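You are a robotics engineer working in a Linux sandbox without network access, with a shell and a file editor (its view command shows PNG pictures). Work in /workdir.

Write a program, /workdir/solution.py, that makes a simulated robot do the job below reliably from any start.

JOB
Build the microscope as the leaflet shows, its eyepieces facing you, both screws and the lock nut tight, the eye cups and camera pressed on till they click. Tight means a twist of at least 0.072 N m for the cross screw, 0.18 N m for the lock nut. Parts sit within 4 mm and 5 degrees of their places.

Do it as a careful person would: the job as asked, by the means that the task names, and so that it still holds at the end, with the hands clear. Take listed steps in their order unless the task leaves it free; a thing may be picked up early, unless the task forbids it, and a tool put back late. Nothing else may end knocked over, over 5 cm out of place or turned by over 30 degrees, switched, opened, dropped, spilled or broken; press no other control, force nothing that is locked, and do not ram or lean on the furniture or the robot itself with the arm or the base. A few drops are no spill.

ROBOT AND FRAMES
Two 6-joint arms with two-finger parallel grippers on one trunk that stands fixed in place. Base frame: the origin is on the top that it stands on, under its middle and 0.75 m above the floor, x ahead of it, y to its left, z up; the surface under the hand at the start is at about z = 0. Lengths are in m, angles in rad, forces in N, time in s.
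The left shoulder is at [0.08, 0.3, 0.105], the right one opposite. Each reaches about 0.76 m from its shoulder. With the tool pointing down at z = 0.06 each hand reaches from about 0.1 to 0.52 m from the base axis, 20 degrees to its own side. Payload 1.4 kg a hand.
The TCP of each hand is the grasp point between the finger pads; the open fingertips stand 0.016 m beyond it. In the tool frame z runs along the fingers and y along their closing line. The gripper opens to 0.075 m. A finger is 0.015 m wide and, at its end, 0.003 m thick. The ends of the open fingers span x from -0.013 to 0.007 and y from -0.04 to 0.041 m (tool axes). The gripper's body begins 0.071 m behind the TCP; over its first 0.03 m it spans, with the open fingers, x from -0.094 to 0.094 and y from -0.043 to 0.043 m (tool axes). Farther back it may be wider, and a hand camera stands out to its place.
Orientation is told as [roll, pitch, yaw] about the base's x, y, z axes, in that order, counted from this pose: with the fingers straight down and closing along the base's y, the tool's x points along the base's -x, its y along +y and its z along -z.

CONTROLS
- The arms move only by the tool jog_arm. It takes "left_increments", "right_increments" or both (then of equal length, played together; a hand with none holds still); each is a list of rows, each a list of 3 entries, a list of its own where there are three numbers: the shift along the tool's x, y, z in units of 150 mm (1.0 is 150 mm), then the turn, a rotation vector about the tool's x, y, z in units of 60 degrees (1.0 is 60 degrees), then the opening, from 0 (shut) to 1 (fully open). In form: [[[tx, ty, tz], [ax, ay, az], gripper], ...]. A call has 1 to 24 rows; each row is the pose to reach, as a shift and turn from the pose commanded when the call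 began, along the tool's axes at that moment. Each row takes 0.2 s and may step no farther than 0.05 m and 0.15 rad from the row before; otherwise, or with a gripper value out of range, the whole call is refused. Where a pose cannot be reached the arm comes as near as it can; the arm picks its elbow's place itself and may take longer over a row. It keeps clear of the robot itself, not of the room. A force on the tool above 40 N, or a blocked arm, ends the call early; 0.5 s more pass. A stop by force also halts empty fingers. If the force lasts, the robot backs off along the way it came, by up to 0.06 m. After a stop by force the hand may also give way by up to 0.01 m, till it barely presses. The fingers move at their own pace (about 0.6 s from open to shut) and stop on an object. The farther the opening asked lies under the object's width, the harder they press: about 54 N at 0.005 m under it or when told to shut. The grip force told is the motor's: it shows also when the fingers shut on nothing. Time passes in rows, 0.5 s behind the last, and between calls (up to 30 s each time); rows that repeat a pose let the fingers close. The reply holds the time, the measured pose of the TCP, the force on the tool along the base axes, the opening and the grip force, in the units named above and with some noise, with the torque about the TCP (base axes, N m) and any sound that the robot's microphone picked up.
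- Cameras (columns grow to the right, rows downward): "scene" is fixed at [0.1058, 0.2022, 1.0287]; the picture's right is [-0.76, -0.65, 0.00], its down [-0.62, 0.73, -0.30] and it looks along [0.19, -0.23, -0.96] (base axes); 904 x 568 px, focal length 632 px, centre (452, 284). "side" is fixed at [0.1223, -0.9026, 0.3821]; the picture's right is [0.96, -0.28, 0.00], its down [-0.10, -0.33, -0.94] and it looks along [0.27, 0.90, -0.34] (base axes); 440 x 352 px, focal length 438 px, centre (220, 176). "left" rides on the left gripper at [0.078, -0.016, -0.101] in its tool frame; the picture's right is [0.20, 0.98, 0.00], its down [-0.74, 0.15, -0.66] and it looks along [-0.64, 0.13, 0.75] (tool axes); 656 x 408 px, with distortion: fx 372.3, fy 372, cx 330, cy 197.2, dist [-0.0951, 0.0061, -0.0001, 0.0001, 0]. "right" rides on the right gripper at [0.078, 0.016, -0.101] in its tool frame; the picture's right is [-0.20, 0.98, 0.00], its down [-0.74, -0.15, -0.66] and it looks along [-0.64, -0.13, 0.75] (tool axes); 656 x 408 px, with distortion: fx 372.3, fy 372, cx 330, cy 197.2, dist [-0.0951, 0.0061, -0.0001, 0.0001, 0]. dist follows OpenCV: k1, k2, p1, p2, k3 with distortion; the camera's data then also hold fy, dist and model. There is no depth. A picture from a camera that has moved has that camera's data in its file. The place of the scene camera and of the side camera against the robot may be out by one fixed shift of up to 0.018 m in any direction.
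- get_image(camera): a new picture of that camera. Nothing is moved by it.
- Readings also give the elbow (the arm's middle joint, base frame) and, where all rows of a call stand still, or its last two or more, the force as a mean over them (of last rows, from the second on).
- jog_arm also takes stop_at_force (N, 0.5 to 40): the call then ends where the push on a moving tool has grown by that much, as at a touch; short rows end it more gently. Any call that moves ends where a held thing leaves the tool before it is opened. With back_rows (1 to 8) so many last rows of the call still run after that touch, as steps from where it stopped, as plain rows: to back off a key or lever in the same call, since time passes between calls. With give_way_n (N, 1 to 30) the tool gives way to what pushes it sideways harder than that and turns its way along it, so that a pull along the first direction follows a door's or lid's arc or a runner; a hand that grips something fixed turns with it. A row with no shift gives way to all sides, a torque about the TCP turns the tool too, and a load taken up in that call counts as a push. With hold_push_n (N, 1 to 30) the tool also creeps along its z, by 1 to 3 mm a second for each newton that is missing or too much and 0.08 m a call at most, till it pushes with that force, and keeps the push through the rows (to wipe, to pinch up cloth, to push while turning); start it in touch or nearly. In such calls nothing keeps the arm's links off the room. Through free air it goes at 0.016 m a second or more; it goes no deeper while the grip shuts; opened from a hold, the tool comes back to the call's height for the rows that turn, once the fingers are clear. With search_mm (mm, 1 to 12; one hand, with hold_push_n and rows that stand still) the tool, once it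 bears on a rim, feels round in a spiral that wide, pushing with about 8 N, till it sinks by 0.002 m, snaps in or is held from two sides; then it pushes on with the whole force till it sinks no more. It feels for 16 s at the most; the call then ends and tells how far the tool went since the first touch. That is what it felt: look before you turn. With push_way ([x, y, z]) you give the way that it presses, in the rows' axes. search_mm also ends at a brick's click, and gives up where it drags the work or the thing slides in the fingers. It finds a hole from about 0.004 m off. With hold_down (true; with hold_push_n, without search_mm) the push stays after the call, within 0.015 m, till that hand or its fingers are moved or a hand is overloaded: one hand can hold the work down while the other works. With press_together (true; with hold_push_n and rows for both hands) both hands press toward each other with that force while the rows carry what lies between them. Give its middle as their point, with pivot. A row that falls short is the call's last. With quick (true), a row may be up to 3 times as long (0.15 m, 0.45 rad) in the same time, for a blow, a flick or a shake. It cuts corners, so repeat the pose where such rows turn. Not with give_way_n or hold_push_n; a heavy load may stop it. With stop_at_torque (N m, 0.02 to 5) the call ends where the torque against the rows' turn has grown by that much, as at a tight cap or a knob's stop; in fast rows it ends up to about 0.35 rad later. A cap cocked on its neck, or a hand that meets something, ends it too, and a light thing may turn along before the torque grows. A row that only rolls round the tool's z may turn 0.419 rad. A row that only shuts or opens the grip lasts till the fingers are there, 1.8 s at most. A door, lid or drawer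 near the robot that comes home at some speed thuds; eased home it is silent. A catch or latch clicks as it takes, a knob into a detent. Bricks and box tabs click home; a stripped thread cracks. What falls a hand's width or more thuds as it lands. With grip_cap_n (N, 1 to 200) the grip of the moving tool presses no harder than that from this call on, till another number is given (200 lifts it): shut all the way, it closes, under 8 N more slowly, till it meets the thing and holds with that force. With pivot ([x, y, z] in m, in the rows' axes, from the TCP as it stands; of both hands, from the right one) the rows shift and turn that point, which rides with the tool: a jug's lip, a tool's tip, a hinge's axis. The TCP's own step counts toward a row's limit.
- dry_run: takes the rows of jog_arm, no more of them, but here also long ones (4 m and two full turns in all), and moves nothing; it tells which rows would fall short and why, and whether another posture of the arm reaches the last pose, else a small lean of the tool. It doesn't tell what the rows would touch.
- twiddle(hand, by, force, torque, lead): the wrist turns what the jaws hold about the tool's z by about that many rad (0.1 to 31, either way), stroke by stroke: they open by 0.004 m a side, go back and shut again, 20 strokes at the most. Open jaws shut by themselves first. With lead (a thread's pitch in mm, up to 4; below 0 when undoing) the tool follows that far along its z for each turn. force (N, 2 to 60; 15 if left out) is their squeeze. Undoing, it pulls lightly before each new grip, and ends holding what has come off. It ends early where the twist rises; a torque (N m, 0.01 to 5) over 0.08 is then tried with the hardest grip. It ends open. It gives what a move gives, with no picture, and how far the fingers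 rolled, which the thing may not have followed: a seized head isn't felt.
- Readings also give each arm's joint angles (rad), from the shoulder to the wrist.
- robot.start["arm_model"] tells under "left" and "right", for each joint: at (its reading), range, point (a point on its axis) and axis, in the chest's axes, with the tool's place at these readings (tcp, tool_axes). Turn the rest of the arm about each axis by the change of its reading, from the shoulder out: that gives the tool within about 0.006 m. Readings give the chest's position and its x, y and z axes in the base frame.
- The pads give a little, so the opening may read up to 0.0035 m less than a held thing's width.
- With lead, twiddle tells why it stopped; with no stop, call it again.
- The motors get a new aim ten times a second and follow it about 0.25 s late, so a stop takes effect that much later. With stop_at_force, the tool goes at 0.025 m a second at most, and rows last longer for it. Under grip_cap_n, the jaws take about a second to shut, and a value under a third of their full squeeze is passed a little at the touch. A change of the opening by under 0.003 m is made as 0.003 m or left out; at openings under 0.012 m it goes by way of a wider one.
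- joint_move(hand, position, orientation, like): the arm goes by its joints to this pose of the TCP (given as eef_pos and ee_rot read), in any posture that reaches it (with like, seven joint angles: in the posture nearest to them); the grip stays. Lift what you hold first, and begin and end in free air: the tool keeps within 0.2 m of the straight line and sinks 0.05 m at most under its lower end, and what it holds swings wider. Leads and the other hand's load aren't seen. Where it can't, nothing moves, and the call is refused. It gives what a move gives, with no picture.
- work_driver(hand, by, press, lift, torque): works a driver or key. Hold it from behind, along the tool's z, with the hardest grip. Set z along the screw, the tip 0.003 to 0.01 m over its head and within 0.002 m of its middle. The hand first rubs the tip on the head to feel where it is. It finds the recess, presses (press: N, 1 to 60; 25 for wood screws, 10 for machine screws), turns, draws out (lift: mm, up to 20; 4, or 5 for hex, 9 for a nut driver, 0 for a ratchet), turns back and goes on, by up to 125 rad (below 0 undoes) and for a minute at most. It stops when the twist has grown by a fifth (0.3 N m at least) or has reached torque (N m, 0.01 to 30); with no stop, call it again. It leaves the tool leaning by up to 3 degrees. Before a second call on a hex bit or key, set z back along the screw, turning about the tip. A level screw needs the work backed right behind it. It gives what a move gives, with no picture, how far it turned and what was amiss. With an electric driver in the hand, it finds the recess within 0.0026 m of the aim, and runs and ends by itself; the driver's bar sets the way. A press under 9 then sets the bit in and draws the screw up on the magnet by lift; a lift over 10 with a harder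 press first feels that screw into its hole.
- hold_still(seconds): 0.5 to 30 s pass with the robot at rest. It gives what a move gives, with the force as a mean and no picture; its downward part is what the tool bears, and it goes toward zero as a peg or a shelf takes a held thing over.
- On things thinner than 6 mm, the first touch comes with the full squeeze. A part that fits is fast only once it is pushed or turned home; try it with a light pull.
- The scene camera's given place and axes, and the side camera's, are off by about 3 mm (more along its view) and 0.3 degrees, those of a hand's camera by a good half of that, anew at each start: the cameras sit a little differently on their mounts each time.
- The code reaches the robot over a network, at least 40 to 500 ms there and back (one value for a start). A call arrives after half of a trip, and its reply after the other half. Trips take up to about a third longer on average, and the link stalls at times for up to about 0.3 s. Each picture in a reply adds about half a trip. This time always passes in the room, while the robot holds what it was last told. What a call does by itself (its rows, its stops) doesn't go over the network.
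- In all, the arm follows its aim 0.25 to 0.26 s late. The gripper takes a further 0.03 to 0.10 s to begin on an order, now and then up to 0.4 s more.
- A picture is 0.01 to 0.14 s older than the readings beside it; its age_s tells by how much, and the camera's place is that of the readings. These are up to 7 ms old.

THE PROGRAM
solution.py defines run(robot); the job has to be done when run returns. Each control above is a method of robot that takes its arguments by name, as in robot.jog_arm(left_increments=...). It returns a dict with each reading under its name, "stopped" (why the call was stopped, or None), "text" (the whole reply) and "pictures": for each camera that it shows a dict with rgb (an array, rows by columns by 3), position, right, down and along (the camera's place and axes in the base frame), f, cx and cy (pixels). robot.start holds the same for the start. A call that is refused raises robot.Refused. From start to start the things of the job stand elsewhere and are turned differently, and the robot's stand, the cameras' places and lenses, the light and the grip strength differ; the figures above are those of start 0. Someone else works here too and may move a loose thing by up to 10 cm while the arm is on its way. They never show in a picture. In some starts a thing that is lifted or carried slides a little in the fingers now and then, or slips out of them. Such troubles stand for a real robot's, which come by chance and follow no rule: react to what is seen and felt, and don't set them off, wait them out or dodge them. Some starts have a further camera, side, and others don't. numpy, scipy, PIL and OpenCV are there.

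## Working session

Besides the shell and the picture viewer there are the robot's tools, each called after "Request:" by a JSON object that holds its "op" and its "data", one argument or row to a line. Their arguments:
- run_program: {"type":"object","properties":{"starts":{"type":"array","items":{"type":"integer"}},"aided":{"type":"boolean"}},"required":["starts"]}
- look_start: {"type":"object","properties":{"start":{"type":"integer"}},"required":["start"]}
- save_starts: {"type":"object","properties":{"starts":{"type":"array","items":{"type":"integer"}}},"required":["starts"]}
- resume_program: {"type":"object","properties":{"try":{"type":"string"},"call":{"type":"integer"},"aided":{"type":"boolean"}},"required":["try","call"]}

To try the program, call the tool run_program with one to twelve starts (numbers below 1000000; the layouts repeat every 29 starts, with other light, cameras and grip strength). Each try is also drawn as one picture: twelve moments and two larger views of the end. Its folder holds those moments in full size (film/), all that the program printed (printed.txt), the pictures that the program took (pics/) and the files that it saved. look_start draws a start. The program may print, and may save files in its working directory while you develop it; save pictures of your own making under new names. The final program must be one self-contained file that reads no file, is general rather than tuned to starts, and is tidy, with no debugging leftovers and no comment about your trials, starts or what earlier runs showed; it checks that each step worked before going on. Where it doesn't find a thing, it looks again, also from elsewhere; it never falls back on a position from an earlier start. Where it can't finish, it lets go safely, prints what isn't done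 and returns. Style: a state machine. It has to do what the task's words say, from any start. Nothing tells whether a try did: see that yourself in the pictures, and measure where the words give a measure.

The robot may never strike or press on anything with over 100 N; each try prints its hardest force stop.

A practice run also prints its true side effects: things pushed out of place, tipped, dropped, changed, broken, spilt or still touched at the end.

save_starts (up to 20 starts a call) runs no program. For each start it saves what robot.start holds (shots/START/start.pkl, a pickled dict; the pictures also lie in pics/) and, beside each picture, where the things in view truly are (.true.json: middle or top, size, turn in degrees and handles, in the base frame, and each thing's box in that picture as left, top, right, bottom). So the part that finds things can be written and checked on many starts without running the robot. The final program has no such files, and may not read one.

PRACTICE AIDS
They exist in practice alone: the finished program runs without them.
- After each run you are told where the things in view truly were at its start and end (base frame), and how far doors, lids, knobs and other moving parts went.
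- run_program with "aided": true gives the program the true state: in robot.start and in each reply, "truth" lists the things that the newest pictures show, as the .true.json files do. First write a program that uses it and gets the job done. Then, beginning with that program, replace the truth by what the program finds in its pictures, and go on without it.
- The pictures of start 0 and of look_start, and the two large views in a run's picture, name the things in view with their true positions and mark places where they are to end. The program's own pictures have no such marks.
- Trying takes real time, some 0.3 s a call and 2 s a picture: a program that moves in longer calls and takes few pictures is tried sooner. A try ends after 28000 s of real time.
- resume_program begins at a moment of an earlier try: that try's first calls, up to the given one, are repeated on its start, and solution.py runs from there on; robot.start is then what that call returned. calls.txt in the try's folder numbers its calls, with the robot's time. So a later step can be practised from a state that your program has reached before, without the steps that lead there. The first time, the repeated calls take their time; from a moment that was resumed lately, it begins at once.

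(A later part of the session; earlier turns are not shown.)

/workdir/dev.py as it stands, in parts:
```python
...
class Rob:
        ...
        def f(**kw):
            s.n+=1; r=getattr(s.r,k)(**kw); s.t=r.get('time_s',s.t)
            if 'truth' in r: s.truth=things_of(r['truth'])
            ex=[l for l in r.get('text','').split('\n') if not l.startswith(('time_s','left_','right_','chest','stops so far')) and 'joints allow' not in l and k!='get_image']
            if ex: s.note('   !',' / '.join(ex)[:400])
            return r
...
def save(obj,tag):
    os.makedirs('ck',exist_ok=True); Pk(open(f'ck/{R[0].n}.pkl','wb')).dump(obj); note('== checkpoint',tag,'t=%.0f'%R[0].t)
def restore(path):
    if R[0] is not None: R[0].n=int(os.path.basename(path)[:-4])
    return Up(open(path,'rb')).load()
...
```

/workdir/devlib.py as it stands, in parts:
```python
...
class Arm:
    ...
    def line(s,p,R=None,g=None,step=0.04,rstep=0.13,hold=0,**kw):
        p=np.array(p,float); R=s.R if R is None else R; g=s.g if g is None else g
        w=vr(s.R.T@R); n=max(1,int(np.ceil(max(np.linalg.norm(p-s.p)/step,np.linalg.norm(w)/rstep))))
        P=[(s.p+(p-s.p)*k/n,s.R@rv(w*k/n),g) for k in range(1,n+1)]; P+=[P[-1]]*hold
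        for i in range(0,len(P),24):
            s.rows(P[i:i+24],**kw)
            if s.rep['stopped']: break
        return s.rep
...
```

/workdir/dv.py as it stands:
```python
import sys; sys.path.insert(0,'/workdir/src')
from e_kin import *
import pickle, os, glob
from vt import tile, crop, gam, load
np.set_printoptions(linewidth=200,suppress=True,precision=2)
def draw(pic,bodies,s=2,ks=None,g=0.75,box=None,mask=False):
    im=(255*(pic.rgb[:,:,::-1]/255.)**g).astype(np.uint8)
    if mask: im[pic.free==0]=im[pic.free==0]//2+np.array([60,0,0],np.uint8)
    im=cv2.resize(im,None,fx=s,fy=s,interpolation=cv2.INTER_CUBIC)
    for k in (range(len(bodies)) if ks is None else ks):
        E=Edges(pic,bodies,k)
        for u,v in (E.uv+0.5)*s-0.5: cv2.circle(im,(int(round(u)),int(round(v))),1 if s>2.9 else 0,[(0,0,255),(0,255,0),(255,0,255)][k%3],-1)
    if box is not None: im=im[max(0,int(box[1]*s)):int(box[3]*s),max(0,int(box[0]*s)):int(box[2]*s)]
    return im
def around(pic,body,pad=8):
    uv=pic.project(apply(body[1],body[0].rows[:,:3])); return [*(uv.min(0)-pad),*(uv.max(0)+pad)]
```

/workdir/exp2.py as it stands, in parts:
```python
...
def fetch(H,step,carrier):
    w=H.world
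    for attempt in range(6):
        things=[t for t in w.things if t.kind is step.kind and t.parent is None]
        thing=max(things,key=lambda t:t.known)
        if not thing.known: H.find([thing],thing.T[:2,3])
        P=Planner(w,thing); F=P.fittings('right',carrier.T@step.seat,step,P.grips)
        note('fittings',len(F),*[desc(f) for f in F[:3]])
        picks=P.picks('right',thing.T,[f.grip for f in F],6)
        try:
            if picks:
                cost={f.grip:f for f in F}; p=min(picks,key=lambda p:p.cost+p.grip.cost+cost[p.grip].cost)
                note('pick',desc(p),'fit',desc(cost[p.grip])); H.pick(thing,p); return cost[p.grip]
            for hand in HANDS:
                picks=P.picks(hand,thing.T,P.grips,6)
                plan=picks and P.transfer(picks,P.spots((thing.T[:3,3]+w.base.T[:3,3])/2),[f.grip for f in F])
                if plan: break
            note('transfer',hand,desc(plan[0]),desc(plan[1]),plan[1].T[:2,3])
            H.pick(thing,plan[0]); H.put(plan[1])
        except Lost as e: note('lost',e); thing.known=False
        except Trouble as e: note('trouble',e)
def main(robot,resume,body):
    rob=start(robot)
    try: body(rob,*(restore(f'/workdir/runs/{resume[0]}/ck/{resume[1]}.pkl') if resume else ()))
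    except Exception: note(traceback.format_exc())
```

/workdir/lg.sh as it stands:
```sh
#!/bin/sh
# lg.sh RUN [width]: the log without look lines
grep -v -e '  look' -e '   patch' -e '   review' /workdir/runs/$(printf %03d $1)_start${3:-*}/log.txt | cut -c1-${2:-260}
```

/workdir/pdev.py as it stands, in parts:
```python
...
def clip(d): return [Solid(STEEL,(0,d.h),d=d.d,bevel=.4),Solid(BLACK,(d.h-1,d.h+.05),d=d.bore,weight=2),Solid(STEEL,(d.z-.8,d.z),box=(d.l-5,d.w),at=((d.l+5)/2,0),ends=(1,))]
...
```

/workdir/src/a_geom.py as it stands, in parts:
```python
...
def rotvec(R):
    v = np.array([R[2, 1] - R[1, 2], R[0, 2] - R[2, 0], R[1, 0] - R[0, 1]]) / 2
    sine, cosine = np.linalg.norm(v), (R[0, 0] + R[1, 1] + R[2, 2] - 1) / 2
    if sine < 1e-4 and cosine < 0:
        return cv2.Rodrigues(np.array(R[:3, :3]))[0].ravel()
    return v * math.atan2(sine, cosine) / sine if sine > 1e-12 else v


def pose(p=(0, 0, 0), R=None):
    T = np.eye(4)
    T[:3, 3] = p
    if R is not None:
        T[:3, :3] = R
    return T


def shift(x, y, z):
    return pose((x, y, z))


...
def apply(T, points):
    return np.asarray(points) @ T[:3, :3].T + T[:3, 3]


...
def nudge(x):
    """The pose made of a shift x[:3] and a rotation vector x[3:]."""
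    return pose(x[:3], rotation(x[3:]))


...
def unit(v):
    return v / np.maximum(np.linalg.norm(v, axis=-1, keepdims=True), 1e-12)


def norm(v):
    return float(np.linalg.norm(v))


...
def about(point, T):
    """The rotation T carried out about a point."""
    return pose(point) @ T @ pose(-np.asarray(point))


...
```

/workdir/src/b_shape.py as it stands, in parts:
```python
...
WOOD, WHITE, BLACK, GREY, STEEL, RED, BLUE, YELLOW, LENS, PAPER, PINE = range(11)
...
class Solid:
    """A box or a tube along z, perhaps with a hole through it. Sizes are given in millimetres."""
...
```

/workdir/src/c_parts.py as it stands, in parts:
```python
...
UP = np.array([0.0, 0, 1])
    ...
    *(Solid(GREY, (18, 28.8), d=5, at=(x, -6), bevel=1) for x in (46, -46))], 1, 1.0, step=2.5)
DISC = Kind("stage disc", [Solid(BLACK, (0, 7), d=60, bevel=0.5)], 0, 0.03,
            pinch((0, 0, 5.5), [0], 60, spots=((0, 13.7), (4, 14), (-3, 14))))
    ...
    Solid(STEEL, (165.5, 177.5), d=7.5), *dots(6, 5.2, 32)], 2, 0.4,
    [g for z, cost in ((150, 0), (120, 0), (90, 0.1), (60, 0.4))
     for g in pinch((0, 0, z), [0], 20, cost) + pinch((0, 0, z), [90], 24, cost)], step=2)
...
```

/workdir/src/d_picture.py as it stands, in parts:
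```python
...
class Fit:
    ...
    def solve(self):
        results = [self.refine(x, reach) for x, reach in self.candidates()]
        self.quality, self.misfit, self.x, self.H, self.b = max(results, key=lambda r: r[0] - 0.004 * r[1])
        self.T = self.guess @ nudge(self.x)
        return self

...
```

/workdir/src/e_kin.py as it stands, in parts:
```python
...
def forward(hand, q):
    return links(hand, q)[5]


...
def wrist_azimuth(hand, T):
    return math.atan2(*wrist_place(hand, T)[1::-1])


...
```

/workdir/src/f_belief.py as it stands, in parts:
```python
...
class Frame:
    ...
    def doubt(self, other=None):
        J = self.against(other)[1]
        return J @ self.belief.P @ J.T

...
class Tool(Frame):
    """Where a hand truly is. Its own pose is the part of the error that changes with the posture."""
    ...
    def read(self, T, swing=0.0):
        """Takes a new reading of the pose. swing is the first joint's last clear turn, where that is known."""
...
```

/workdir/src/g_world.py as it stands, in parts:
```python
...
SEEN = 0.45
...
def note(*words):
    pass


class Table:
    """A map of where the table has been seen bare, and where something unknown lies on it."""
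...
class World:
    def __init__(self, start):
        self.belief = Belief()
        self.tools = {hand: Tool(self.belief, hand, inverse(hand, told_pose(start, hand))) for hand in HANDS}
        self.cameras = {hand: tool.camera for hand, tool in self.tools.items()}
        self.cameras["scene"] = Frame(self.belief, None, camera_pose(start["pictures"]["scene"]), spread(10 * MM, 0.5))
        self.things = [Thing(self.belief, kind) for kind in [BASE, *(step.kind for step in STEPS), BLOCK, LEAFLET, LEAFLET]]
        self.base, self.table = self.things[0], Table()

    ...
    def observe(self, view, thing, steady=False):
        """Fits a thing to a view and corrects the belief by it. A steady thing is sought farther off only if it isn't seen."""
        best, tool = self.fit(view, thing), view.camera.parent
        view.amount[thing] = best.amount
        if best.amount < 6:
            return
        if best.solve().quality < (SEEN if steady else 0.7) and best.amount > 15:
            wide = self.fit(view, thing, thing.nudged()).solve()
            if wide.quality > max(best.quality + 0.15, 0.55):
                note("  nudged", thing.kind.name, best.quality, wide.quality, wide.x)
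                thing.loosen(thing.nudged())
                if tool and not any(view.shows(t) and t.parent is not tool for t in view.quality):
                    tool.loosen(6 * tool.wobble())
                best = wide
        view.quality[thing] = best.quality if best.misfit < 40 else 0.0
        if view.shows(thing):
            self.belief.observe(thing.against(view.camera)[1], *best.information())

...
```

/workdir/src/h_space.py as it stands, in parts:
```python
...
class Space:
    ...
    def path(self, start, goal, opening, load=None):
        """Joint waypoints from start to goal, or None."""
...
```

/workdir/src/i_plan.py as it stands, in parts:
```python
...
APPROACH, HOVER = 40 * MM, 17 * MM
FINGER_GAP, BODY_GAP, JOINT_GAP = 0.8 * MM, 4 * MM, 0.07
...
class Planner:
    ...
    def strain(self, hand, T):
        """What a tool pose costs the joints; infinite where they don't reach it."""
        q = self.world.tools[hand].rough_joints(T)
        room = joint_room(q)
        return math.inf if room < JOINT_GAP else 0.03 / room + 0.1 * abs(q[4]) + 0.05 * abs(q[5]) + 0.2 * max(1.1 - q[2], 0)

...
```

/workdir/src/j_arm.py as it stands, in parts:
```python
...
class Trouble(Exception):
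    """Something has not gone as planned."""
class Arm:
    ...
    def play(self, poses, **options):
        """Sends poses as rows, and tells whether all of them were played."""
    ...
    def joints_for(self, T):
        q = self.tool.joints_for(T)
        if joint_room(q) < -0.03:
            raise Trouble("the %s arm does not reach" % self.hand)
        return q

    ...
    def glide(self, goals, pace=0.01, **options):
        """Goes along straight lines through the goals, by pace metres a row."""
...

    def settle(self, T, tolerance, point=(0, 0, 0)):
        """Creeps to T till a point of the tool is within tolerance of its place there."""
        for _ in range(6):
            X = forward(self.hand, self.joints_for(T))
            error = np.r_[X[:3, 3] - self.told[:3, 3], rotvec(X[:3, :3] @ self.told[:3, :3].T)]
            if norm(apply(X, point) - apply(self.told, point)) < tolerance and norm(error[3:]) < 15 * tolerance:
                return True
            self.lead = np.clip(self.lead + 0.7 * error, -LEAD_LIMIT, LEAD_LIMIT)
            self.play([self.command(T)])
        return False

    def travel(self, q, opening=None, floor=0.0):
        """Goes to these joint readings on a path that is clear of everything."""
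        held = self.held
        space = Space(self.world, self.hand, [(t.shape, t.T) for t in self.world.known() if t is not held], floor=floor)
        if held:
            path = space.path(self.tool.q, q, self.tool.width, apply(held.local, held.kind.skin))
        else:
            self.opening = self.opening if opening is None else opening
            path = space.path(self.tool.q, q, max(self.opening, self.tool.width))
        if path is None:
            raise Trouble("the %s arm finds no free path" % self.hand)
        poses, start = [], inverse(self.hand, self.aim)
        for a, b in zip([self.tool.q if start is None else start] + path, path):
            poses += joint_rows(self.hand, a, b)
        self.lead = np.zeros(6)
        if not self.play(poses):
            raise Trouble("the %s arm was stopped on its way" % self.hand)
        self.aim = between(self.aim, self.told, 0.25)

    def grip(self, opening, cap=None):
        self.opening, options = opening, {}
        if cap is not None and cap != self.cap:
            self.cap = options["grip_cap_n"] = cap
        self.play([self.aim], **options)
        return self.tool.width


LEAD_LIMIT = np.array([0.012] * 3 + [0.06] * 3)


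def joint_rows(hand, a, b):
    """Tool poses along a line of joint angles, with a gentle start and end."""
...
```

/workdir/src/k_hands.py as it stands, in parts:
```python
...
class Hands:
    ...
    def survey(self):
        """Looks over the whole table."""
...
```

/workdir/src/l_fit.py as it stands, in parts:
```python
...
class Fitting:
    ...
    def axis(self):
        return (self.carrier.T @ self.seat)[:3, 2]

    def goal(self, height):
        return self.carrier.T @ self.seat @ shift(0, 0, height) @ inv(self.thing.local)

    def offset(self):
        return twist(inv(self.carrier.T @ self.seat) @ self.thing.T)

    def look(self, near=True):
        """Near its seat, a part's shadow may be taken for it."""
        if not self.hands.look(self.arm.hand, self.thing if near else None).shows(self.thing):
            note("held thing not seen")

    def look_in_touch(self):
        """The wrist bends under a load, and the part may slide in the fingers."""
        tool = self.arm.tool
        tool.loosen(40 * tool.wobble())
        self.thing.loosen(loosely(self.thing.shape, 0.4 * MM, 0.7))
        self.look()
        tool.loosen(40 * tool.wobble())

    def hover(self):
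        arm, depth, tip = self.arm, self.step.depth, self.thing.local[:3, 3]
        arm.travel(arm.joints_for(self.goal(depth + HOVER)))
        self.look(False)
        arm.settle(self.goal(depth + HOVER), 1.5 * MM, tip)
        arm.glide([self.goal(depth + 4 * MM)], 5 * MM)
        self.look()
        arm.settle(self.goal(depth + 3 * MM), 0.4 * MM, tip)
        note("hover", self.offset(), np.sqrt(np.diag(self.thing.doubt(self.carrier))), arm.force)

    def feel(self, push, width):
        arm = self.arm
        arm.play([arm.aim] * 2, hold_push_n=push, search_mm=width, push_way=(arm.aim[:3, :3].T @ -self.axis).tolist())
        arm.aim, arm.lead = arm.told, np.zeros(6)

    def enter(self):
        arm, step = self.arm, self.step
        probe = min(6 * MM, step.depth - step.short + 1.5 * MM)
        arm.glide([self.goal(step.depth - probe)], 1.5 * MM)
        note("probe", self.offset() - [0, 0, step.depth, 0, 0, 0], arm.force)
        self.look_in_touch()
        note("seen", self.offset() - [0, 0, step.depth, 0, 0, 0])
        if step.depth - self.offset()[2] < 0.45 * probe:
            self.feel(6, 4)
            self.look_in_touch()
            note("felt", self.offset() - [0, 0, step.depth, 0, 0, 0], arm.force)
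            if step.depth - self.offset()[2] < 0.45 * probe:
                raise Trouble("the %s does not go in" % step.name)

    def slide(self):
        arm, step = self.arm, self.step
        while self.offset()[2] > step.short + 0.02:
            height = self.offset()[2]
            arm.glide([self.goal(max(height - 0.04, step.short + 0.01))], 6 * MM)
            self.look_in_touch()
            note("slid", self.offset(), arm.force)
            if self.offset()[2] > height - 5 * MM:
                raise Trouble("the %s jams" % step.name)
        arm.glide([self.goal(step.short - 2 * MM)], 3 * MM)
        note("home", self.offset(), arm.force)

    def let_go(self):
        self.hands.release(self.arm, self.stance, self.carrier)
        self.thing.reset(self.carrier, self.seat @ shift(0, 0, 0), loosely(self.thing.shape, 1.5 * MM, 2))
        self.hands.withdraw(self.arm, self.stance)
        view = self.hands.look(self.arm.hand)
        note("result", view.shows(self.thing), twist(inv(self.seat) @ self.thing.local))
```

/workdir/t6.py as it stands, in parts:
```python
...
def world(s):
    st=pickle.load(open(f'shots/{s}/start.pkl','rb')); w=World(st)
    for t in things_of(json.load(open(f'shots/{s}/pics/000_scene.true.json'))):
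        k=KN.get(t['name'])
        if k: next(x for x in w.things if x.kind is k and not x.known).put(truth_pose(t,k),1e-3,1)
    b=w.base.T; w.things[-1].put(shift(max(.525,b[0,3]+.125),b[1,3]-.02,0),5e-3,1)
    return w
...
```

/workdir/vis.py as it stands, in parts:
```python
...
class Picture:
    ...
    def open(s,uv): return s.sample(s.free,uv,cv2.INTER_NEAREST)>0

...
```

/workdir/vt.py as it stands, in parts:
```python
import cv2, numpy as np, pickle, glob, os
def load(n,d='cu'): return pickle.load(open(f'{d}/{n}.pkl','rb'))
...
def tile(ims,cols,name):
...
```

View /workdir/v/a.png

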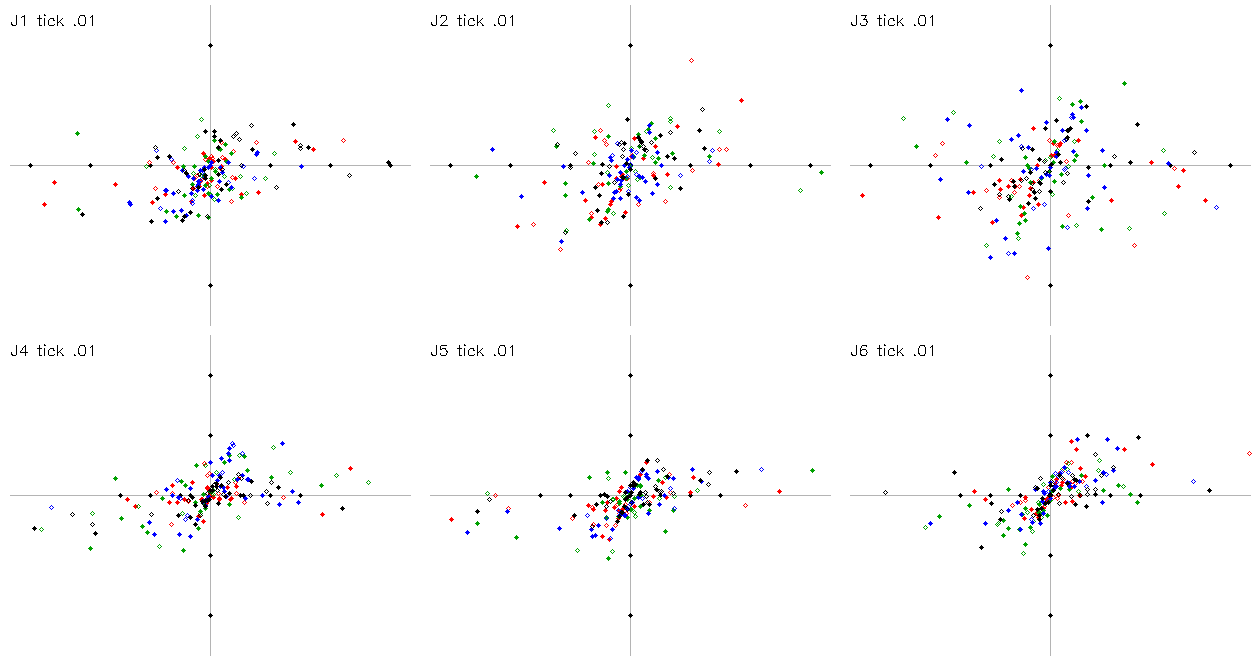

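```bash
cd /workdir; cat > t20.py <<'E'
import pickle,numpy as np,sys,glob,cv2
L=pickle.load(open(glob.glob(f'runs/{int(sys.argv[1]):03d}_*/L.pkl')[0],'rb'))[int(sys.argv[2]):int(sys.argv[3])]
im=np.full((6*150,1300,3),255,np.uint8); C=np.array([l[1] for l in L]); Q=np.array([l[3] for l in L]); m=C.mean(0); dx=1280/len(L)
for j in range(6):
    sc=[4000,4000,4000,2000,2000,2000][j]; oy=150*j+75
    cv2.putText(im,f'J{j+1}',(2,oy-55),0,.5,(0,0,0)); cv2.line(im,(5,oy),(5,int(oy+.005*sc)),(0,0,0),2)
    for A,c in((C,(255,0,0)),(Q,(0,0,255))):
        P=np.c_[12+dx*np.arange(len(L)),oy-(A[:,j]-m[j])*sc].astype(np.int32); cv2.polylines(im,[P],False,c,1,cv2.LINE_AA)
        for p in P: cv2.circle(im,tuple(map(int,p)),2,c,-1)
cv2.imwrite('v/a.png',im)
E
python3 t20.py 21 45 90; tail -3 runs/021_start1/calls.txt | cut -c1-400
```

```text
235 322.7 s jog_arm
236 323.6 s jog_arm
237 324.4 s jog_arm
```

View /workdir/v/a.png

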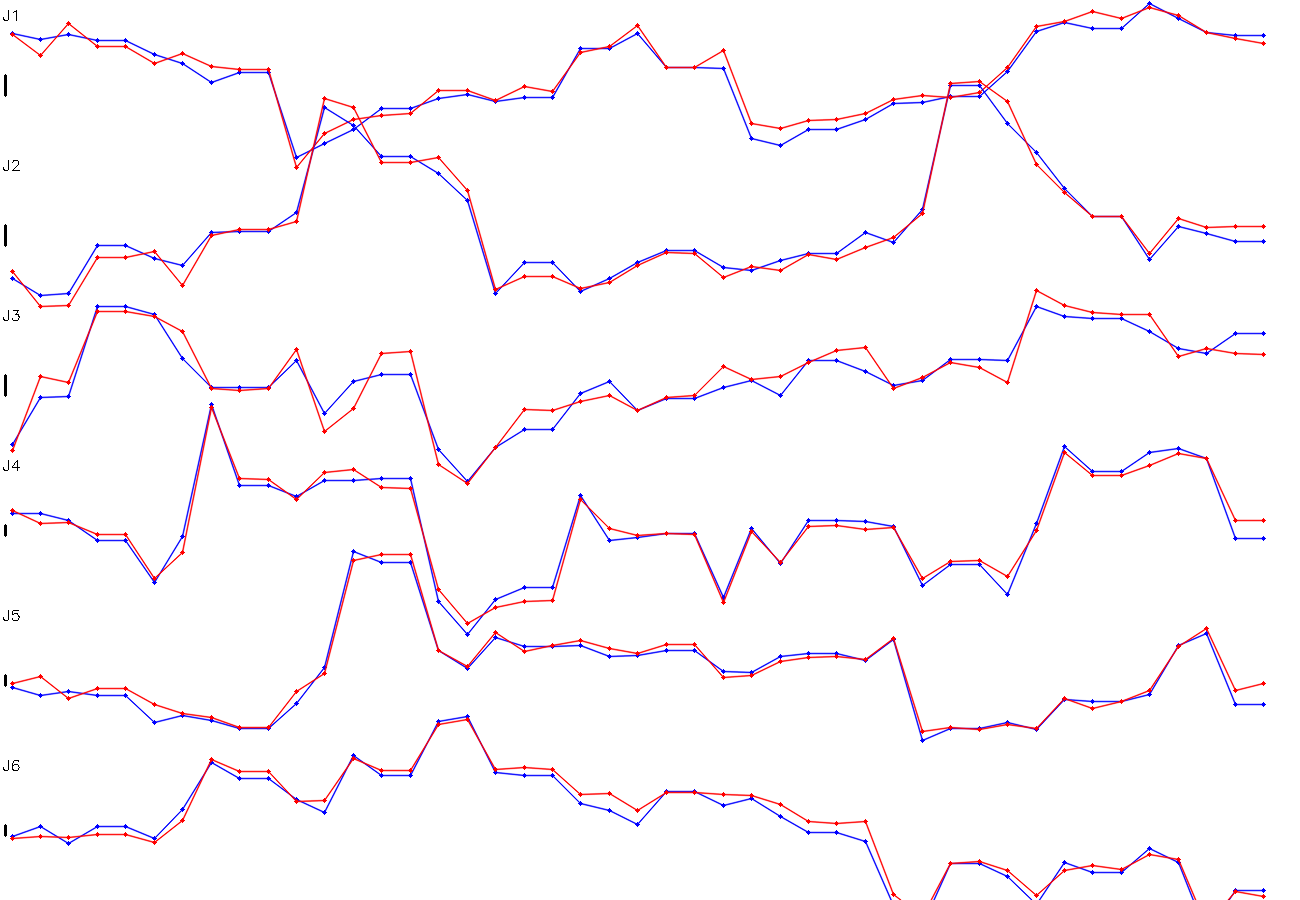

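```bash
cd /workdir; cat > t21.py <<'E'
import pickle,numpy as np,sys,glob,cv2
np.set_printoptions(precision=2,suppress=True,linewidth=200)
L=pickle.load(open(glob.glob(f'runs/{int(sys.argv[1]):03d}_*/L.pkl')[0],'rb'))
C=np.array([l[1] for l in L])*1e3; Q=np.array([l[3] for l in L])*1e3; ok=np.array([i>1 and L[i][0]==L[i-2][0] for i in range(len(L))])
D=C-np.roll(C,1,0); E0=np.roll(C-Q,1,0); E=C-Q; ok&=np.abs(D).max(1)>0
im=np.full((2*330,3*420,3),255,np.uint8)
for j in range(6):
    best=None
    for s in (.1,.3,1,2,4,8):
        A=np.c_[np.ones(len(L)),E0[:,j],D[:,j],np.tanh(D[:,j]/s),E0[:,j]*np.tanh(np.abs(D[:,j])/s),np.tanh(np.roll(D[:,j],1)/s)][ok]; x=np.linalg.lstsq(A,E[ok,j],rcond=None)[0]; r=(A@x-E[ok,j]).std()
        if best is None or r<best[0]: best=(r,s,x)
    print(j+1,'std %.2f -> %.2f'%(E[ok,j].std(),best[0]),best[1:])
    ox,oy=420*(j%3)+210,330*(j//3)+165; cv2.line(im,(ox-200,oy),(ox+200,oy),(180,)*3); cv2.line(im,(ox,oy-160),(ox,oy+160),(180,)*3)
    for t in range(-2,3): cv2.circle(im,(ox+t*100,oy),3,(0,0,0),-1); cv2.circle(im,(ox,oy+t*75),3,(0,0,0),-1)
    for d,e0,dq in zip(D[ok,j],E0[ok,j],(Q-np.roll(Q,1,0))[ok,j]):
        if abs(d)<10 and abs(dq)<10.5: c=np.clip(e0/3,-1,1); cv2.circle(im,(int(ox+d*20),int(oy-dq*15)),3,(int(max(0,-c)*255),int(160*(1-abs(c))),int(max(0,c)*255)),-1)
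cv2.imwrite('v/a.png',im)
E
python3 t21.py 21
```

```text
1 std 1.91 -> 1.75 (8, array([-0.97,  0.25,  0.  ,  1.2 , -0.52,  0.42]))
2 std 2.48 -> 2.24 (8, array([-0.21,  0.19, -0.01,  1.82, -0.12, -0.41]))
3 std 3.01 -> 2.92 (4, array([-0.53,  0.26, -0.08,  1.37, -0.21,  0.28]))
4 std 3.37 -> 2.77 (8, array([ 0.19,  0.53,  0.03,  1.74, -0.59,  0.32]))
5 std 2.97 -> 2.28 (8, array([-0.95,  0.11, -0.01,  2.67, -0.03,  0.98]))
6 std 3.69 -> 2.56 (8, array([-0.03,  0.3 , -0.02,  3.88, -0.17,  0.47]))
```

View /workdir/v/a.png

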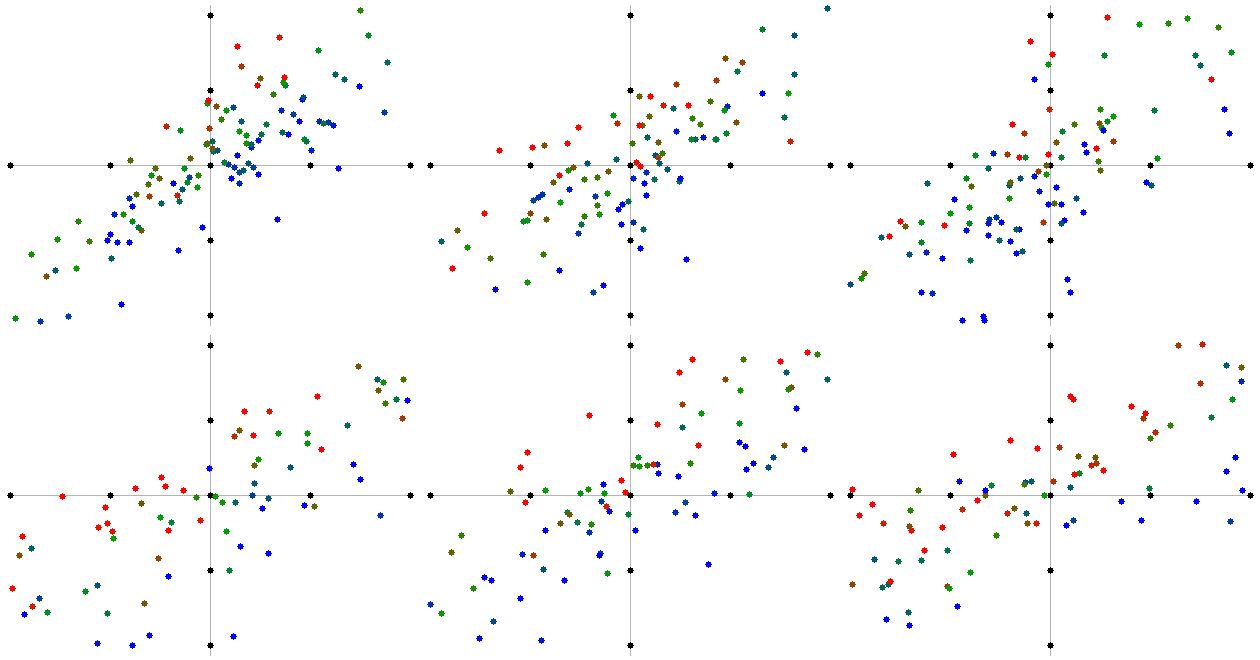

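```bash
cd /workdir; cat > t22.py <<'E'
from dev import *
import glob
L=pickle.load(open(glob.glob(f'runs/{int(sys.argv[1]):03d}_*/L.pkl')[0],'rb'))
X=[]
for a,b in zip(L,L[1:]):
    if a[0]!=b[0]: continue
    C0,C1,Q0,Q1=[forward('right',q) for q in (a[1],b[1],a[3],b[3])]
    w=lambda A,B:np.r_[B[:3,3]-A[:3,3],rotvec(B[:3,:3]@A[:3,:3].T)]*1e3
    X.append(np.r_[w(C0,C1),w(Q1,C1),w(Q0,C0),b[4]])
X=np.array(X); n=np.linalg.norm(X[:,:3],axis=1)
for lo,hi in((-1,1e-6),(1e-6,1.5),(1.5,3),(3,6),(6,30)):
    m=(n>lo)&(n<=hi); print(lo,hi,m.sum(),'err',X[m,6:12].std(0),'change',(X[m,6:12]-X[m,12:18]).std(0))
m=n>0; print(np.corrcoef(X[m,6:12].T)); print('mean',X[m,6:12].mean(0))
for k in (1,3): print(k,X[m&(X[:,-1]==k),6:12].std(0))
E
python3 t22.py 21
```

```text
-1 1e-06 36 err [0.48 0.52 0.52 3.1  3.42 2.9 ] change [0.14 0.17 0.19 0.89 0.63 0.94]
1e-06 1.5 7 err [0.38 0.26 0.27 3.04 1.   3.75] change [0.6  0.18 0.51 2.96 2.37 5.58]
1.5 3 26 err [0.4  0.57 0.44 3.08 2.35 3.03] change [0.63 0.5  0.69 3.78 3.83 3.64]
3 6 38 err [0.59 0.57 0.49 2.77 3.11 3.27] change [0.74 0.57 0.61 3.48 4.17 3.8 ]
6 30 69 err [0.55 0.56 0.57 2.56 3.45 2.83] change [0.74 0.7  0.75 3.22 4.62 4.03]
[[ 1.   -0.09  0.07 -0.1  -0.43  0.04]
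 [-0.09  1.   -0.11  0.42 -0.06 -0.02]
 [ 0.07 -0.11  1.   -0.01 -0.32 -0.1 ]
 [-0.1   0.42 -0.01  1.    0.08 -0.08]
 [-0.43 -0.06 -0.32  0.08  1.   -0.1 ]
 [ 0.04 -0.02 -0.1  -0.08 -0.1   1.  ]]
mean [ 0.21 -0.42  0.23 -1.11 -0.79 -1.5 ]
1 [0.58 0.57 0.54 2.84 3.1  3.11]
3 [0.45 0.53 0.5  2.91 3.2  3.02]
```

```bash
cd /workdir; cat > solution.py <<'E'
import sys; sys.path.insert(0,'/workdir')
from exp2 import *
def body(rob,H,built=None,st=None):
    w=H.world; arm=H.use('right'); rng=np.random.default_rng(0); L=[]
    e=lambda:np.r_[arm.aim[:3,3]-arm.told[:3,3],rotvec(arm.aim[:3,:3]@arm.told[:3,:3].T)]*1e3
    for p,lean,head in [((.33,-.37,.13),0,0),((.40,-.2,.22),50,20)]:
        T=pose(p)@rz(head*DEG)@ry(-lean*DEG)@DOWN
        arm.travel(arm.tool.joints_for(T)); A=arm.aim
        for s,n in((.1,1),(.3,1),(.7,1),(.7,4),(2,1),(2,6)):
            X=[]
            for k in range(12):
                d=unit(rng.normal(size=3))*s*MM; e0=e(); a=arm.aim; arm.play([pose(d*(i+1)/n)@a for i in range(n)]); X.append(np.r_[e(),e()-e0,(e()-e0)[:3]@unit(d)])
            X=np.array(X); note(s,n,'err',X[:,:6].std(0).round(2).tolist(),'change',X[:,6:12].std(0).round(2).tolist(),'along',X[:,12].mean())
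        for n in (2,8):
            X=[]
            for k in range(8):
                arm.play([A]); e0=e(); arm.play([shift(0,0,-.008*(i+1)/n)@A for i in range(n)]); X.append(np.r_[e(),e0])
            X=np.array(X); note('down',n,X[:,:6].mean(0).round(2).tolist(),X[:,:6].std(0).round(2).tolist(),'up',X[:,6:9].mean(0),X[:,6:9].std(0))
def run(robot): main(robot,('017_start1',52),body)
E
```

```text
(no output)
```

Request:
{"op": "resume_program", "data": {
  "try": "017_start1",
  "call": 52
}}

```text
start 1: the program ran to its end; ended at 379 s after 211 calls; force stops 0; side effects: none; picture: runs/022_start1/film.png
truly, at the start (base frame, m): microscope base middle [0.361, -0.376, 0.015], turned -92.0 degrees; stage disc middle [0.166, -0.244, 0.004], turned 85.0 degrees; stage clip middle [0.087, -0.442, 0.009], turned -126.0 degrees; stage clip middle [0.15, -0.45, 0.009], turned 165.0 degrees; upright column middle [0.607, -0.025, 0.089], turned -122.0 degrees; long spacer middle [0.137, -0.125, 0.035], turned 121.0 degrees; ring lamp middle [0.422, -0.201, 0.01], turned 177.0 degrees; short spacer middle [0.478, -0.041, 0.01], turned 79.0 degrees; focus arm middle [0.253, -0.194, 0.025], turned -179.0 degrees; zoom barrel middle [0.471, -0.511, 0.051], turned 90.0 degrees; binocular head middle [0.546, -0.698, 0.031], turned 175.0 degrees; eyepiece middle [0.214, -0.631, 0.022], turned -93.0 degrees; eyepiece middle [0.41, -0.546, 0.022], turned -99.0 degrees; camera tube middle [0.3, -0.55, 0.021], turned 162.0 degrees; cross screw middle [0.517, -0.628, 0.004], turned 10.0 degrees; cross screw middle [0.31, -0.627, 0.004], turned 24.0 degrees
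truly, at the end (base frame, m): microscope base middle [0.361, -0.376, 0.015], turned -92.0 degrees; stage disc middle [0.166, -0.244, 0.004], turned 85.0 degrees; stage clip middle [0.087, -0.442, 0.009], turned -126.0 degrees; stage clip middle [0.15, -0.45, 0.009], turned 165.0 degrees; upright column middle [0.607, -0.025, 0.089], turned -122.0 degrees; long spacer middle [0.137, -0.125, 0.035], turned 121.0 degrees; ring lamp middle [0.422, -0.201, 0.01], turned 177.0 degrees; short spacer middle [0.478, -0.041, 0.01], turned 79.0 degrees; focus arm middle [0.253, -0.194, 0.025], turned -179.0 degrees; zoom barrel middle [0.471, -0.511, 0.051], turned 90.0 degrees; binocular head middle [0.546, -0.698, 0.031], turned 175.0 degrees; eyepiece middle [0.214, -0.631, 0.022], turned -93.0 degrees; eyepiece middle [0.41, -0.546, 0.022], turned -99.0 degrees; camera tube middle [0.3, -0.55, 0.021], turned 162.0 degrees; lock nut middle [0.208, -0.348, 0.009], turned 18.0 degrees; eye cup middle [0.357, -0.522, 0.008], turned 157.0 degrees
```

```bash
cd /workdir; ./lg.sh 22
```

```text
66 0.1 1 err [0.11, 0.04, 0.05, 0.0, 0.0, 0.0] change [0.08, 0.05, 0.05, 0.0, 0.0, 0.0] along 0.09562
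78 0.3 1 err [0.14, 0.33, 0.26, 0.02, 0.55, 0.87] change [0.17, 0.29, 0.22, 0.03, 0.82, 0.99] along 0.1819
90 0.7 1 err [0.25, 0.22, 0.32, 0.05, 1.49, 0.82] change [0.35, 0.27, 0.37, 0.04, 1.28, 1.19] along 0.108
102 0.7 4 err [0.36, 0.32, 0.24, 0.03, 1.0, 1.0] change [0.43, 0.35, 0.27, 0.03, 0.82, 0.72] along 0.2269
114 2 1 err [0.28, 0.32, 0.44, 0.96, 1.34, 3.39] change [0.37, 0.4, 0.72, 1.25, 1.49, 2.37] along 0.538
126 2 6 err [0.44, 0.4, 0.48, 0.84, 2.16, 1.51] change [0.62, 0.35, 0.61, 1.25, 2.8, 1.88] along 0.0476
142 down 2 [0.93, -0.97, 0.02, -4.49, -0.7, -6.49] [0.2, 0.12, 0.38, 0.83, 0.9, 0.88] up [0.895 -0.946 0.811] [0.421 0.0829 0.343]
158 down 8 [0.96, -1.01, -0.01, -4.24, -0.68, -4.88] [0.16, 0.21, 0.26, 0.93, 1.25, 0.31] up [0.645 -1.02 0.936] [0.169 0.25 0.348]
171 0.1 1 err [0.06, 0.22, 0.22, 0.0, 0.0, 0.86] change [0.09, 0.16, 0.19, 0.17, 0.07, 1.16] along 0.03222
183 0.3 1 err [0.11, 0.16, 0.2, 0.51, 0.59, 0.62] change [0.17, 0.17, 0.2, 0.56, 0.65, 0.77] along 0.1436
195 0.7 1 err [0.33, 0.28, 0.36, 0.85, 0.64, 1.4] change [0.44, 0.39, 0.57, 0.55, 0.3, 2.12] along 0.2509
207 0.7 4 err [0.37, 0.25, 0.33, 0.38, 0.91, 0.74] change [0.53, 0.23, 0.3, 0.33, 0.8, 0.55] along 0.4281
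219 2 1 err [0.37, 0.29, 0.45, 0.89, 1.4, 2.67] change [0.49, 0.33, 0.57, 0.76, 1.87, 2.9] along 0.222
231 2 6 err [0.61, 0.3, 0.42, 1.11, 1.8, 2.3] change [0.7, 0.48, 0.64, 0.77, 1.81, 1.85] along 0.4654
247 down 2 [1.38, -0.89, 0.65, -1.74, -5.35, -2.81] [0.23, 0.41, 0.3, 0.18, 0.45, 1.41] up [0.99 -0.943 -0.0131] [0.173 0.331 0.396]
263 down 8 [1.7, -1.03, 0.37, -1.73, -5.36, -4.44] [0.3, 0.28, 0.32, 0.38, 0.92, 0.93] up [1 -1.16 0.112] [0.232 0.517 0.218]
```

```bash
cd /workdir; grep -E "^(80|92|111|136) +look" runs/020_start1/log.txt | cut -c1-150; python3 ov.py 20 80 92 111 -s 2 -k disc -c 0,0,220,180 >/dev/null; cp v/a.png v/b.png; python3 ov.py 20 80 92 111 -b -s 2 -k disc -c 0,0,220,180; python3 -c "
import cv2
from vt import tile
tile([cv2.imread(f'v/{n}.png') for n in 'ab'],1,'v/a.png')"
```

```text
80   look base:326/0.80 lamp:169/0.71 tube:111/0.64 disc:110/0.74 camer:100/0.75 cup:76/0.74 block:40/0.77 barre:22/0.88 screw:16/0.61
92   look base:317/0.78 arm:207/0.51 eyepi:127/0.72 cup:116/0.74 nut:63/0.94 clip:45/0.57 disc:30/0.89 barre:25/0.94 camer:25/0.65
111   look base:227/0.88 eyepi:120/0.72 clip:98/0.73 disc:87/0.83 nut:85/0.95 clip:62/0.85 block:52/0.49 cup:17/0.97 tube:7/0.19
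136   look base:210/0.93 block:169/0.77 barre:106/0.77 eyepi:101/0.73 clip:98/0.72 eyepi:87/0.69 tube:52/0.52 disc:53/0.77 cup:39/0.75 camer:8/0.48
```

View /workdir/v/a.png

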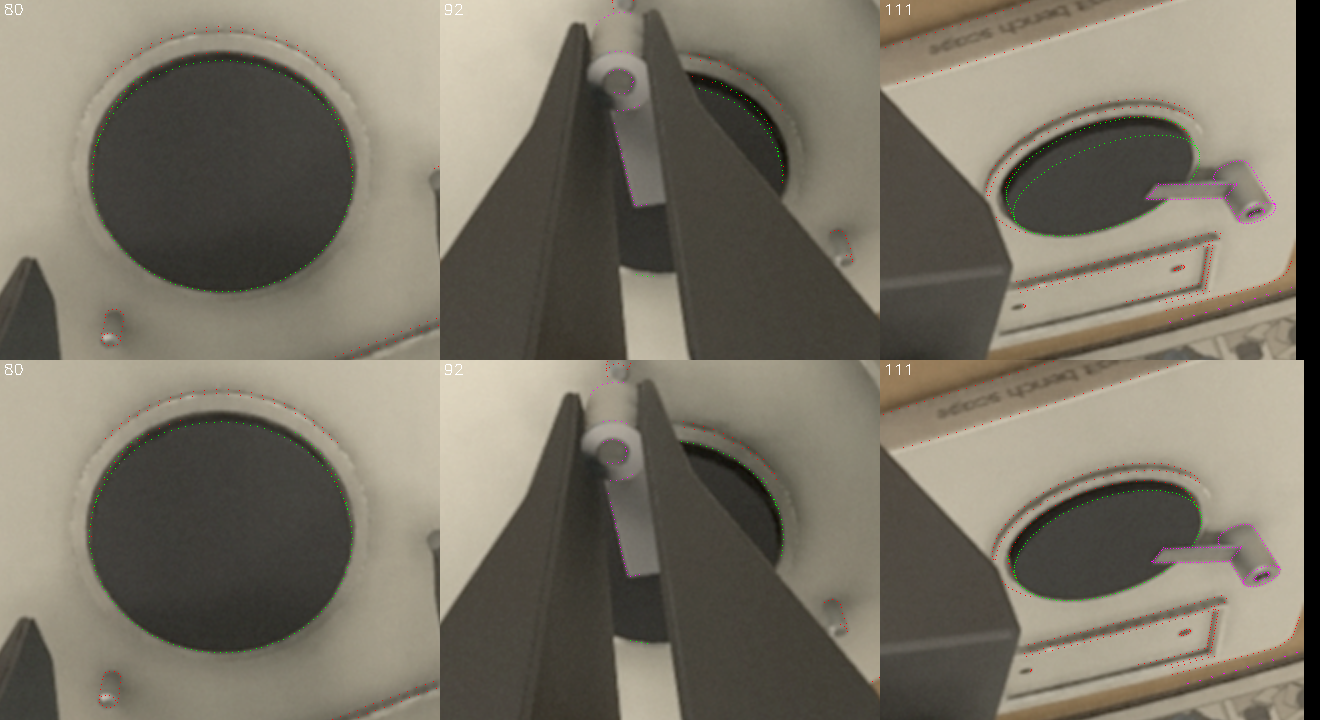

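```bash
cd /workdir; python3 - <<'E'
p='src/c_parts.py'; s=open(p).read()
s=s.replace('[Solid(BLACK, (0, 7), d=60, bevel=0.5)]','[Solid(BLACK, (0, 7), d=60, bevel=0.5), Solid(BLACK, (2, 3), d=60.1, ends=(1,))]')
s=s.replace("((150, 0), (120, 0), (90, 0.1), (60, 0.4))","((150, 1.2), (115, 0.9), (80, 0.2), (50, 0))")
open(p,'w').write(s)
p='src/j_arm.py'; s=open(p).read()
a=s.index('    def settle('); b=s.index('    def travel(')
s=s[:a]+'''    def settle(self, T, tolerance, point=(0, 0, 0), axis=UP):
        """Creeps to T till a point of the tool is within tolerance of its place there, and less nearly along an axis.

        Small shifts come out more exactly than turns do, so the tool is turned only where it has to be."""
        for _ in range(8):
            q, place = self.joints_for(T), apply(self.told, point)
            X = forward(self.hand, q)
            error, turn = apply(X, point) - place, rotvec(X[:3, :3] @ self.told[:3, :3].T)
            turn = 0.8 * turn * (norm(turn) > 0.5 * DEG + 5 * tolerance)
            if norm(error - 0.5 * axis * (axis @ error)) < tolerance and not turn.any() or norm(self.aim[:3, 3] - X[:3, 3]) > 0.015:
                break
            swing = wrist_azimuth(self.hand, pose(error) @ self.told) - self.tool.q[0]
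            q[0] += (self.tool.slack + math.copysign(Tool.PLAY, swing)) * (abs(swing) > 0.04 * DEG)
            self.play([pose(apply(forward(self.hand, q), point) - place) @ about(place, nudge(np.r_[0, 0, 0, turn])) @ self.aim])
        self.keep_aim(T)

    def keep_aim(self, T):
        """Takes the present command as the one that brings the tool to T."""
        X = forward(self.hand, self.joints_for(T))
        self.lead = np.r_[self.aim[:3, 3] - X[:3, 3], rotvec(self.aim[:3, :3] @ X[:3, :3].T)]

'''+s[b:]
s=s.replace('''LEAD_LIMIT = np.array([0.012] * 3 + [0.06] * 3)


''','')
s=s.replace('''        if not self.play(poses):
            raise Trouble''','''        if not self.play(poses) and np.abs(self.tool.q - q).max() > 0.06:
            self.world.refused.append((self.hand, q))
            raise Trouble''')
open(p,'w').write(s)
p='src/g_world.py'; s=open(p).read()
s=s.replace("self.base, self.table = self.things[0], Table()","self.base, self.table, self.refused = self.things[0], Table(), []")
s=s.replace("if best.solve().quality < (SEEN if steady else 0.7) and best.amount > 15:","if best.solve().quality < (SEEN if steady else 0.7) and best.amount > 15 and not isinstance(thing.parent, Thing):")
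open(p,'w').write(s)
p='src/i_plan.py'; s=open(p).read()
s=s.replace('''        return math.inf if room < JOINT_GAP else 0.03''','''        if room < JOINT_GAP or any(hand == h and np.abs(q - other).max() < 0.2 for h, other in self.world.refused):
            return math.inf
        return 0.03''')
open(p,'w').write(s)
p='src/l_fit.py'; s=open(p).read()
a=s.index('    def hover('); b=s.index('    def feel(')
s=s[:a]+'''    def hover(self):
        arm, depth = self.arm, self.step.depth
        arm.travel(arm.joints_for(self.goal(depth + HOVER)))
        self.look(False)
        arm.settle(self.goal(depth + HOVER), 2 * MM, self.thing.local[:3, 3], self.axis)
        arm.glide([self.goal(depth + 4 * MM)], 5 * MM)
        self.look()
        arm.settle(self.goal(depth + 3 * MM), 0.35 * MM, self.thing.local[:3, 3], self.axis)
        note("hover", self.offset(), np.sqrt(np.diag(self.thing.doubt(self.carrier))), arm.force)

'''+s[b:]
a=s.index('    def enter('); b=s.index('    def slide(')
s=s[:a]+'''    def sunk(self):
        self.look_in_touch()
        note("seen", self.offset() - [0, 0, self.step.depth, 0, 0, 0], self.arm.force)
        return self.step.depth - self.offset()[2]

    def enter(self):
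        arm, step = self.arm, self.step
        way = min(step.depth - step.short, 5 * MM)
        arm.glide([self.goal(step.depth - way - 2 * MM)], 1.5 * MM)
        note("probe", self.offset() - [0, 0, step.depth, 0, 0, 0], arm.force)
        if self.sunk() < 0.55 * way:
            self.feel(6, 4)
            if self.sunk() < 0.55 * way:
                raise Trouble("the %s does not go in" % step.name)

'''+s[b:]
open(p,'w').write(s)
p='exp2.py'; s=open(p).read()
s=s.replace('''        picks=P.picks('right',thing.T,[f.grip for f in F],6)
''','''        if attempt<3: F=[f for f in F if f.cost+f.grip.cost<F[0].cost+F[0].grip.cost+.6]
        picks=P.picks('right',thing.T,[f.grip for f in F],6)
''')
s=s.replace("    try: body(rob,*(restore(f'/workdir/runs/{resume[0]}/ck/{resume[1]}.pkl') if resume else ()))","    World.refused=[]\n    try: body(rob,*(restore(f'/workdir/runs/{resume[0]}/ck/{resume[1]}.pkl') if resume else ()))")
open(p,'w').write(s)
E
sed -i "s/('018_start1',60)/('020_start1',136)/" solution.py
```

```text
(no output)
```

Request:
{"op": "resume_program", "data": {
  "try": "020_start1",
  "call": 136
}}

```text
start 1: the program ran to its end; ended at 260 s after 2 calls; force stops 0; side effects: none; picture: runs/023_start1/film.png
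truly, at the start (base frame, m): microscope base middle [0.361, -0.376, 0.015], turned -92.0 degrees; stage disc middle [0.166, -0.244, 0.004], turned 85.0 degrees; stage clip middle [0.087, -0.442, 0.009], turned -126.0 degrees; stage clip middle [0.15, -0.45, 0.009], turned 165.0 degrees; upright column middle [0.607, -0.025, 0.089], turned -122.0 degrees; long spacer middle [0.137, -0.125, 0.035], turned 121.0 degrees; ring lamp middle [0.422, -0.201, 0.01], turned 177.0 degrees; short spacer middle [0.478, -0.041, 0.01], turned 79.0 degrees; focus arm middle [0.253, -0.194, 0.025], turned -179.0 degrees; zoom barrel middle [0.471, -0.511, 0.051], turned 90.0 degrees; binocular head middle [0.546, -0.698, 0.031], turned 175.0 degrees; eyepiece middle [0.214, -0.631, 0.022], turned -93.0 degrees; eyepiece middle [0.41, -0.546, 0.022], turned -99.0 degrees; camera tube middle [0.3, -0.55, 0.021], turned 162.0 degrees; cross screw middle [0.517, -0.628, 0.004], turned 10.0 degrees; cross screw middle [0.31, -0.627, 0.004], turned 24.0 degrees
truly, at the end (base frame, m): microscope base middle [0.361, -0.376, 0.015], turned -92.0 degrees; stage disc middle [0.331, -0.375, 0.022], turned 80.0 degrees; stage clip middle [0.35, -0.342, 0.027], turned -119.0 degrees; stage clip middle [0.347, -0.409, 0.027], turned 116.0 degrees; upright column middle [0.607, -0.025, 0.089], turned -122.0 degrees; long spacer middle [0.137, -0.125, 0.035], turned 121.0 degrees; ring lamp middle [0.422, -0.201, 0.01], turned 177.0 degrees; short spacer middle [0.478, -0.041, 0.01], turned 79.0 degrees; focus arm middle [0.253, -0.194, 0.025], turned -179.0 degrees; zoom barrel middle [0.471, -0.511, 0.051], turned 90.0 degrees; binocular head middle [0.546, -0.698, 0.031], turned 175.0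 degrees; eyepiece middle [0.214, -0.631, 0.022], turned -93.0 degrees; eyepiece middle [0.41, -0.546, 0.022], turned -99.0 degrees; camera tube middle [0.3, -0.55, 0.021], turned 162.0 degrees; cross screw middle [0.517, -0.628, 0.004], turned 10.0 degrees; cross screw middle [0.31, -0.627, 0.004], turned 24.0 degrees
```

```bash
cd /workdir; ./lg.sh 23 200
```

```text
54    ! right hand out of reach, approached as far as the arm can: row 4 (row 4: the arm would meet the robot's body; short by 0.007 m and 0.07 rad)
54 Traceback (most recent call last):
  File "/workdir/exp2.py", line 29, in main
    try: body(rob,*(restore(f'/workdir/runs/{resume[0]}/ck/{resume[1]}.pkl') if resume else ()))
         ~~~~^^^^^^^^^^^^^^^^^^^^^^^^^^^^^^^^^^^^^^^^^^^^^^^^^^^^^^^^^^^^^^^^^^^^^^^^^^^^^^^^^^^
  File "solution.py", line 8, in body
    arm.travel(arm.tool.joints_for(T)); A=arm.aim
    ~~~~~~~~~~^^^^^^^^^^^^^^^^^^^^^^^^
  File "/workdir/src/j_arm.py", line 113, in travel
    raise Trouble("the %s arm was stopped on its way" % self.hand)
j_arm.Trouble: the right arm was stopped on its way
```

```bash
cd /workdir; cat >> exp2.py <<'E'
def steps(upto,turn=True):
    def body(rob,H=None,built=None,st=None):
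        if H is None:
            H=Hands(rob); H.survey(); built={'base':H.world.base}; save((H,built,None),'surveyed')
        w=H.world
        for step in STEPS[len(built)-1:upto]:
            note('=====',step.name); carrier=built[step.carrier]; arm=H.arms['right']
            if not isinstance(st,Thing):
                if not arm.held: st=fetch(H,step,carrier); save((H,built,st),'held')
                F=Fitting(H,step,carrier,st); F.hover(); F.enter(); F.slide()
                if step.finish=='click': F.click()
                F.let_go(); st=F.thing
                if step.finish=='screw': save((H,built,st),'started')
            if step.finish=='screw':
                if not turn: return
                Turning(H,step,carrier,st).run()
            built[step.name]=st; st=None; save((H,built,None),'done')
    return body
E
cat > rs.sh <<'E'
#!/bin/sh
# rs.sh TRY CALL ARGS: write a solution.py that resumes the step runner
if [ "$1" = - ]; then R=None; else R="('$1',$2)"; fi
printf "import sys; sys.path.insert(0,'/workdir')\nfrom exp2 import *\ndef run(robot): main(robot,$R,steps($3))\n" > /workdir/solution.py
E
chmod +x rs.sh; ./rs.sh 020_start1 136 5,False
python3 - <<'E'
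p='src/l_fit.py'; s=open(p).read()
s=s.replace("self.seat @ shift(0, 0, 0), loosely",'self.seat @ shift(0, 0, self.step.short * (self.step.finish == "screw")), loosely')
open(p,'w').write(s)
E
```

```text
(no output)
```

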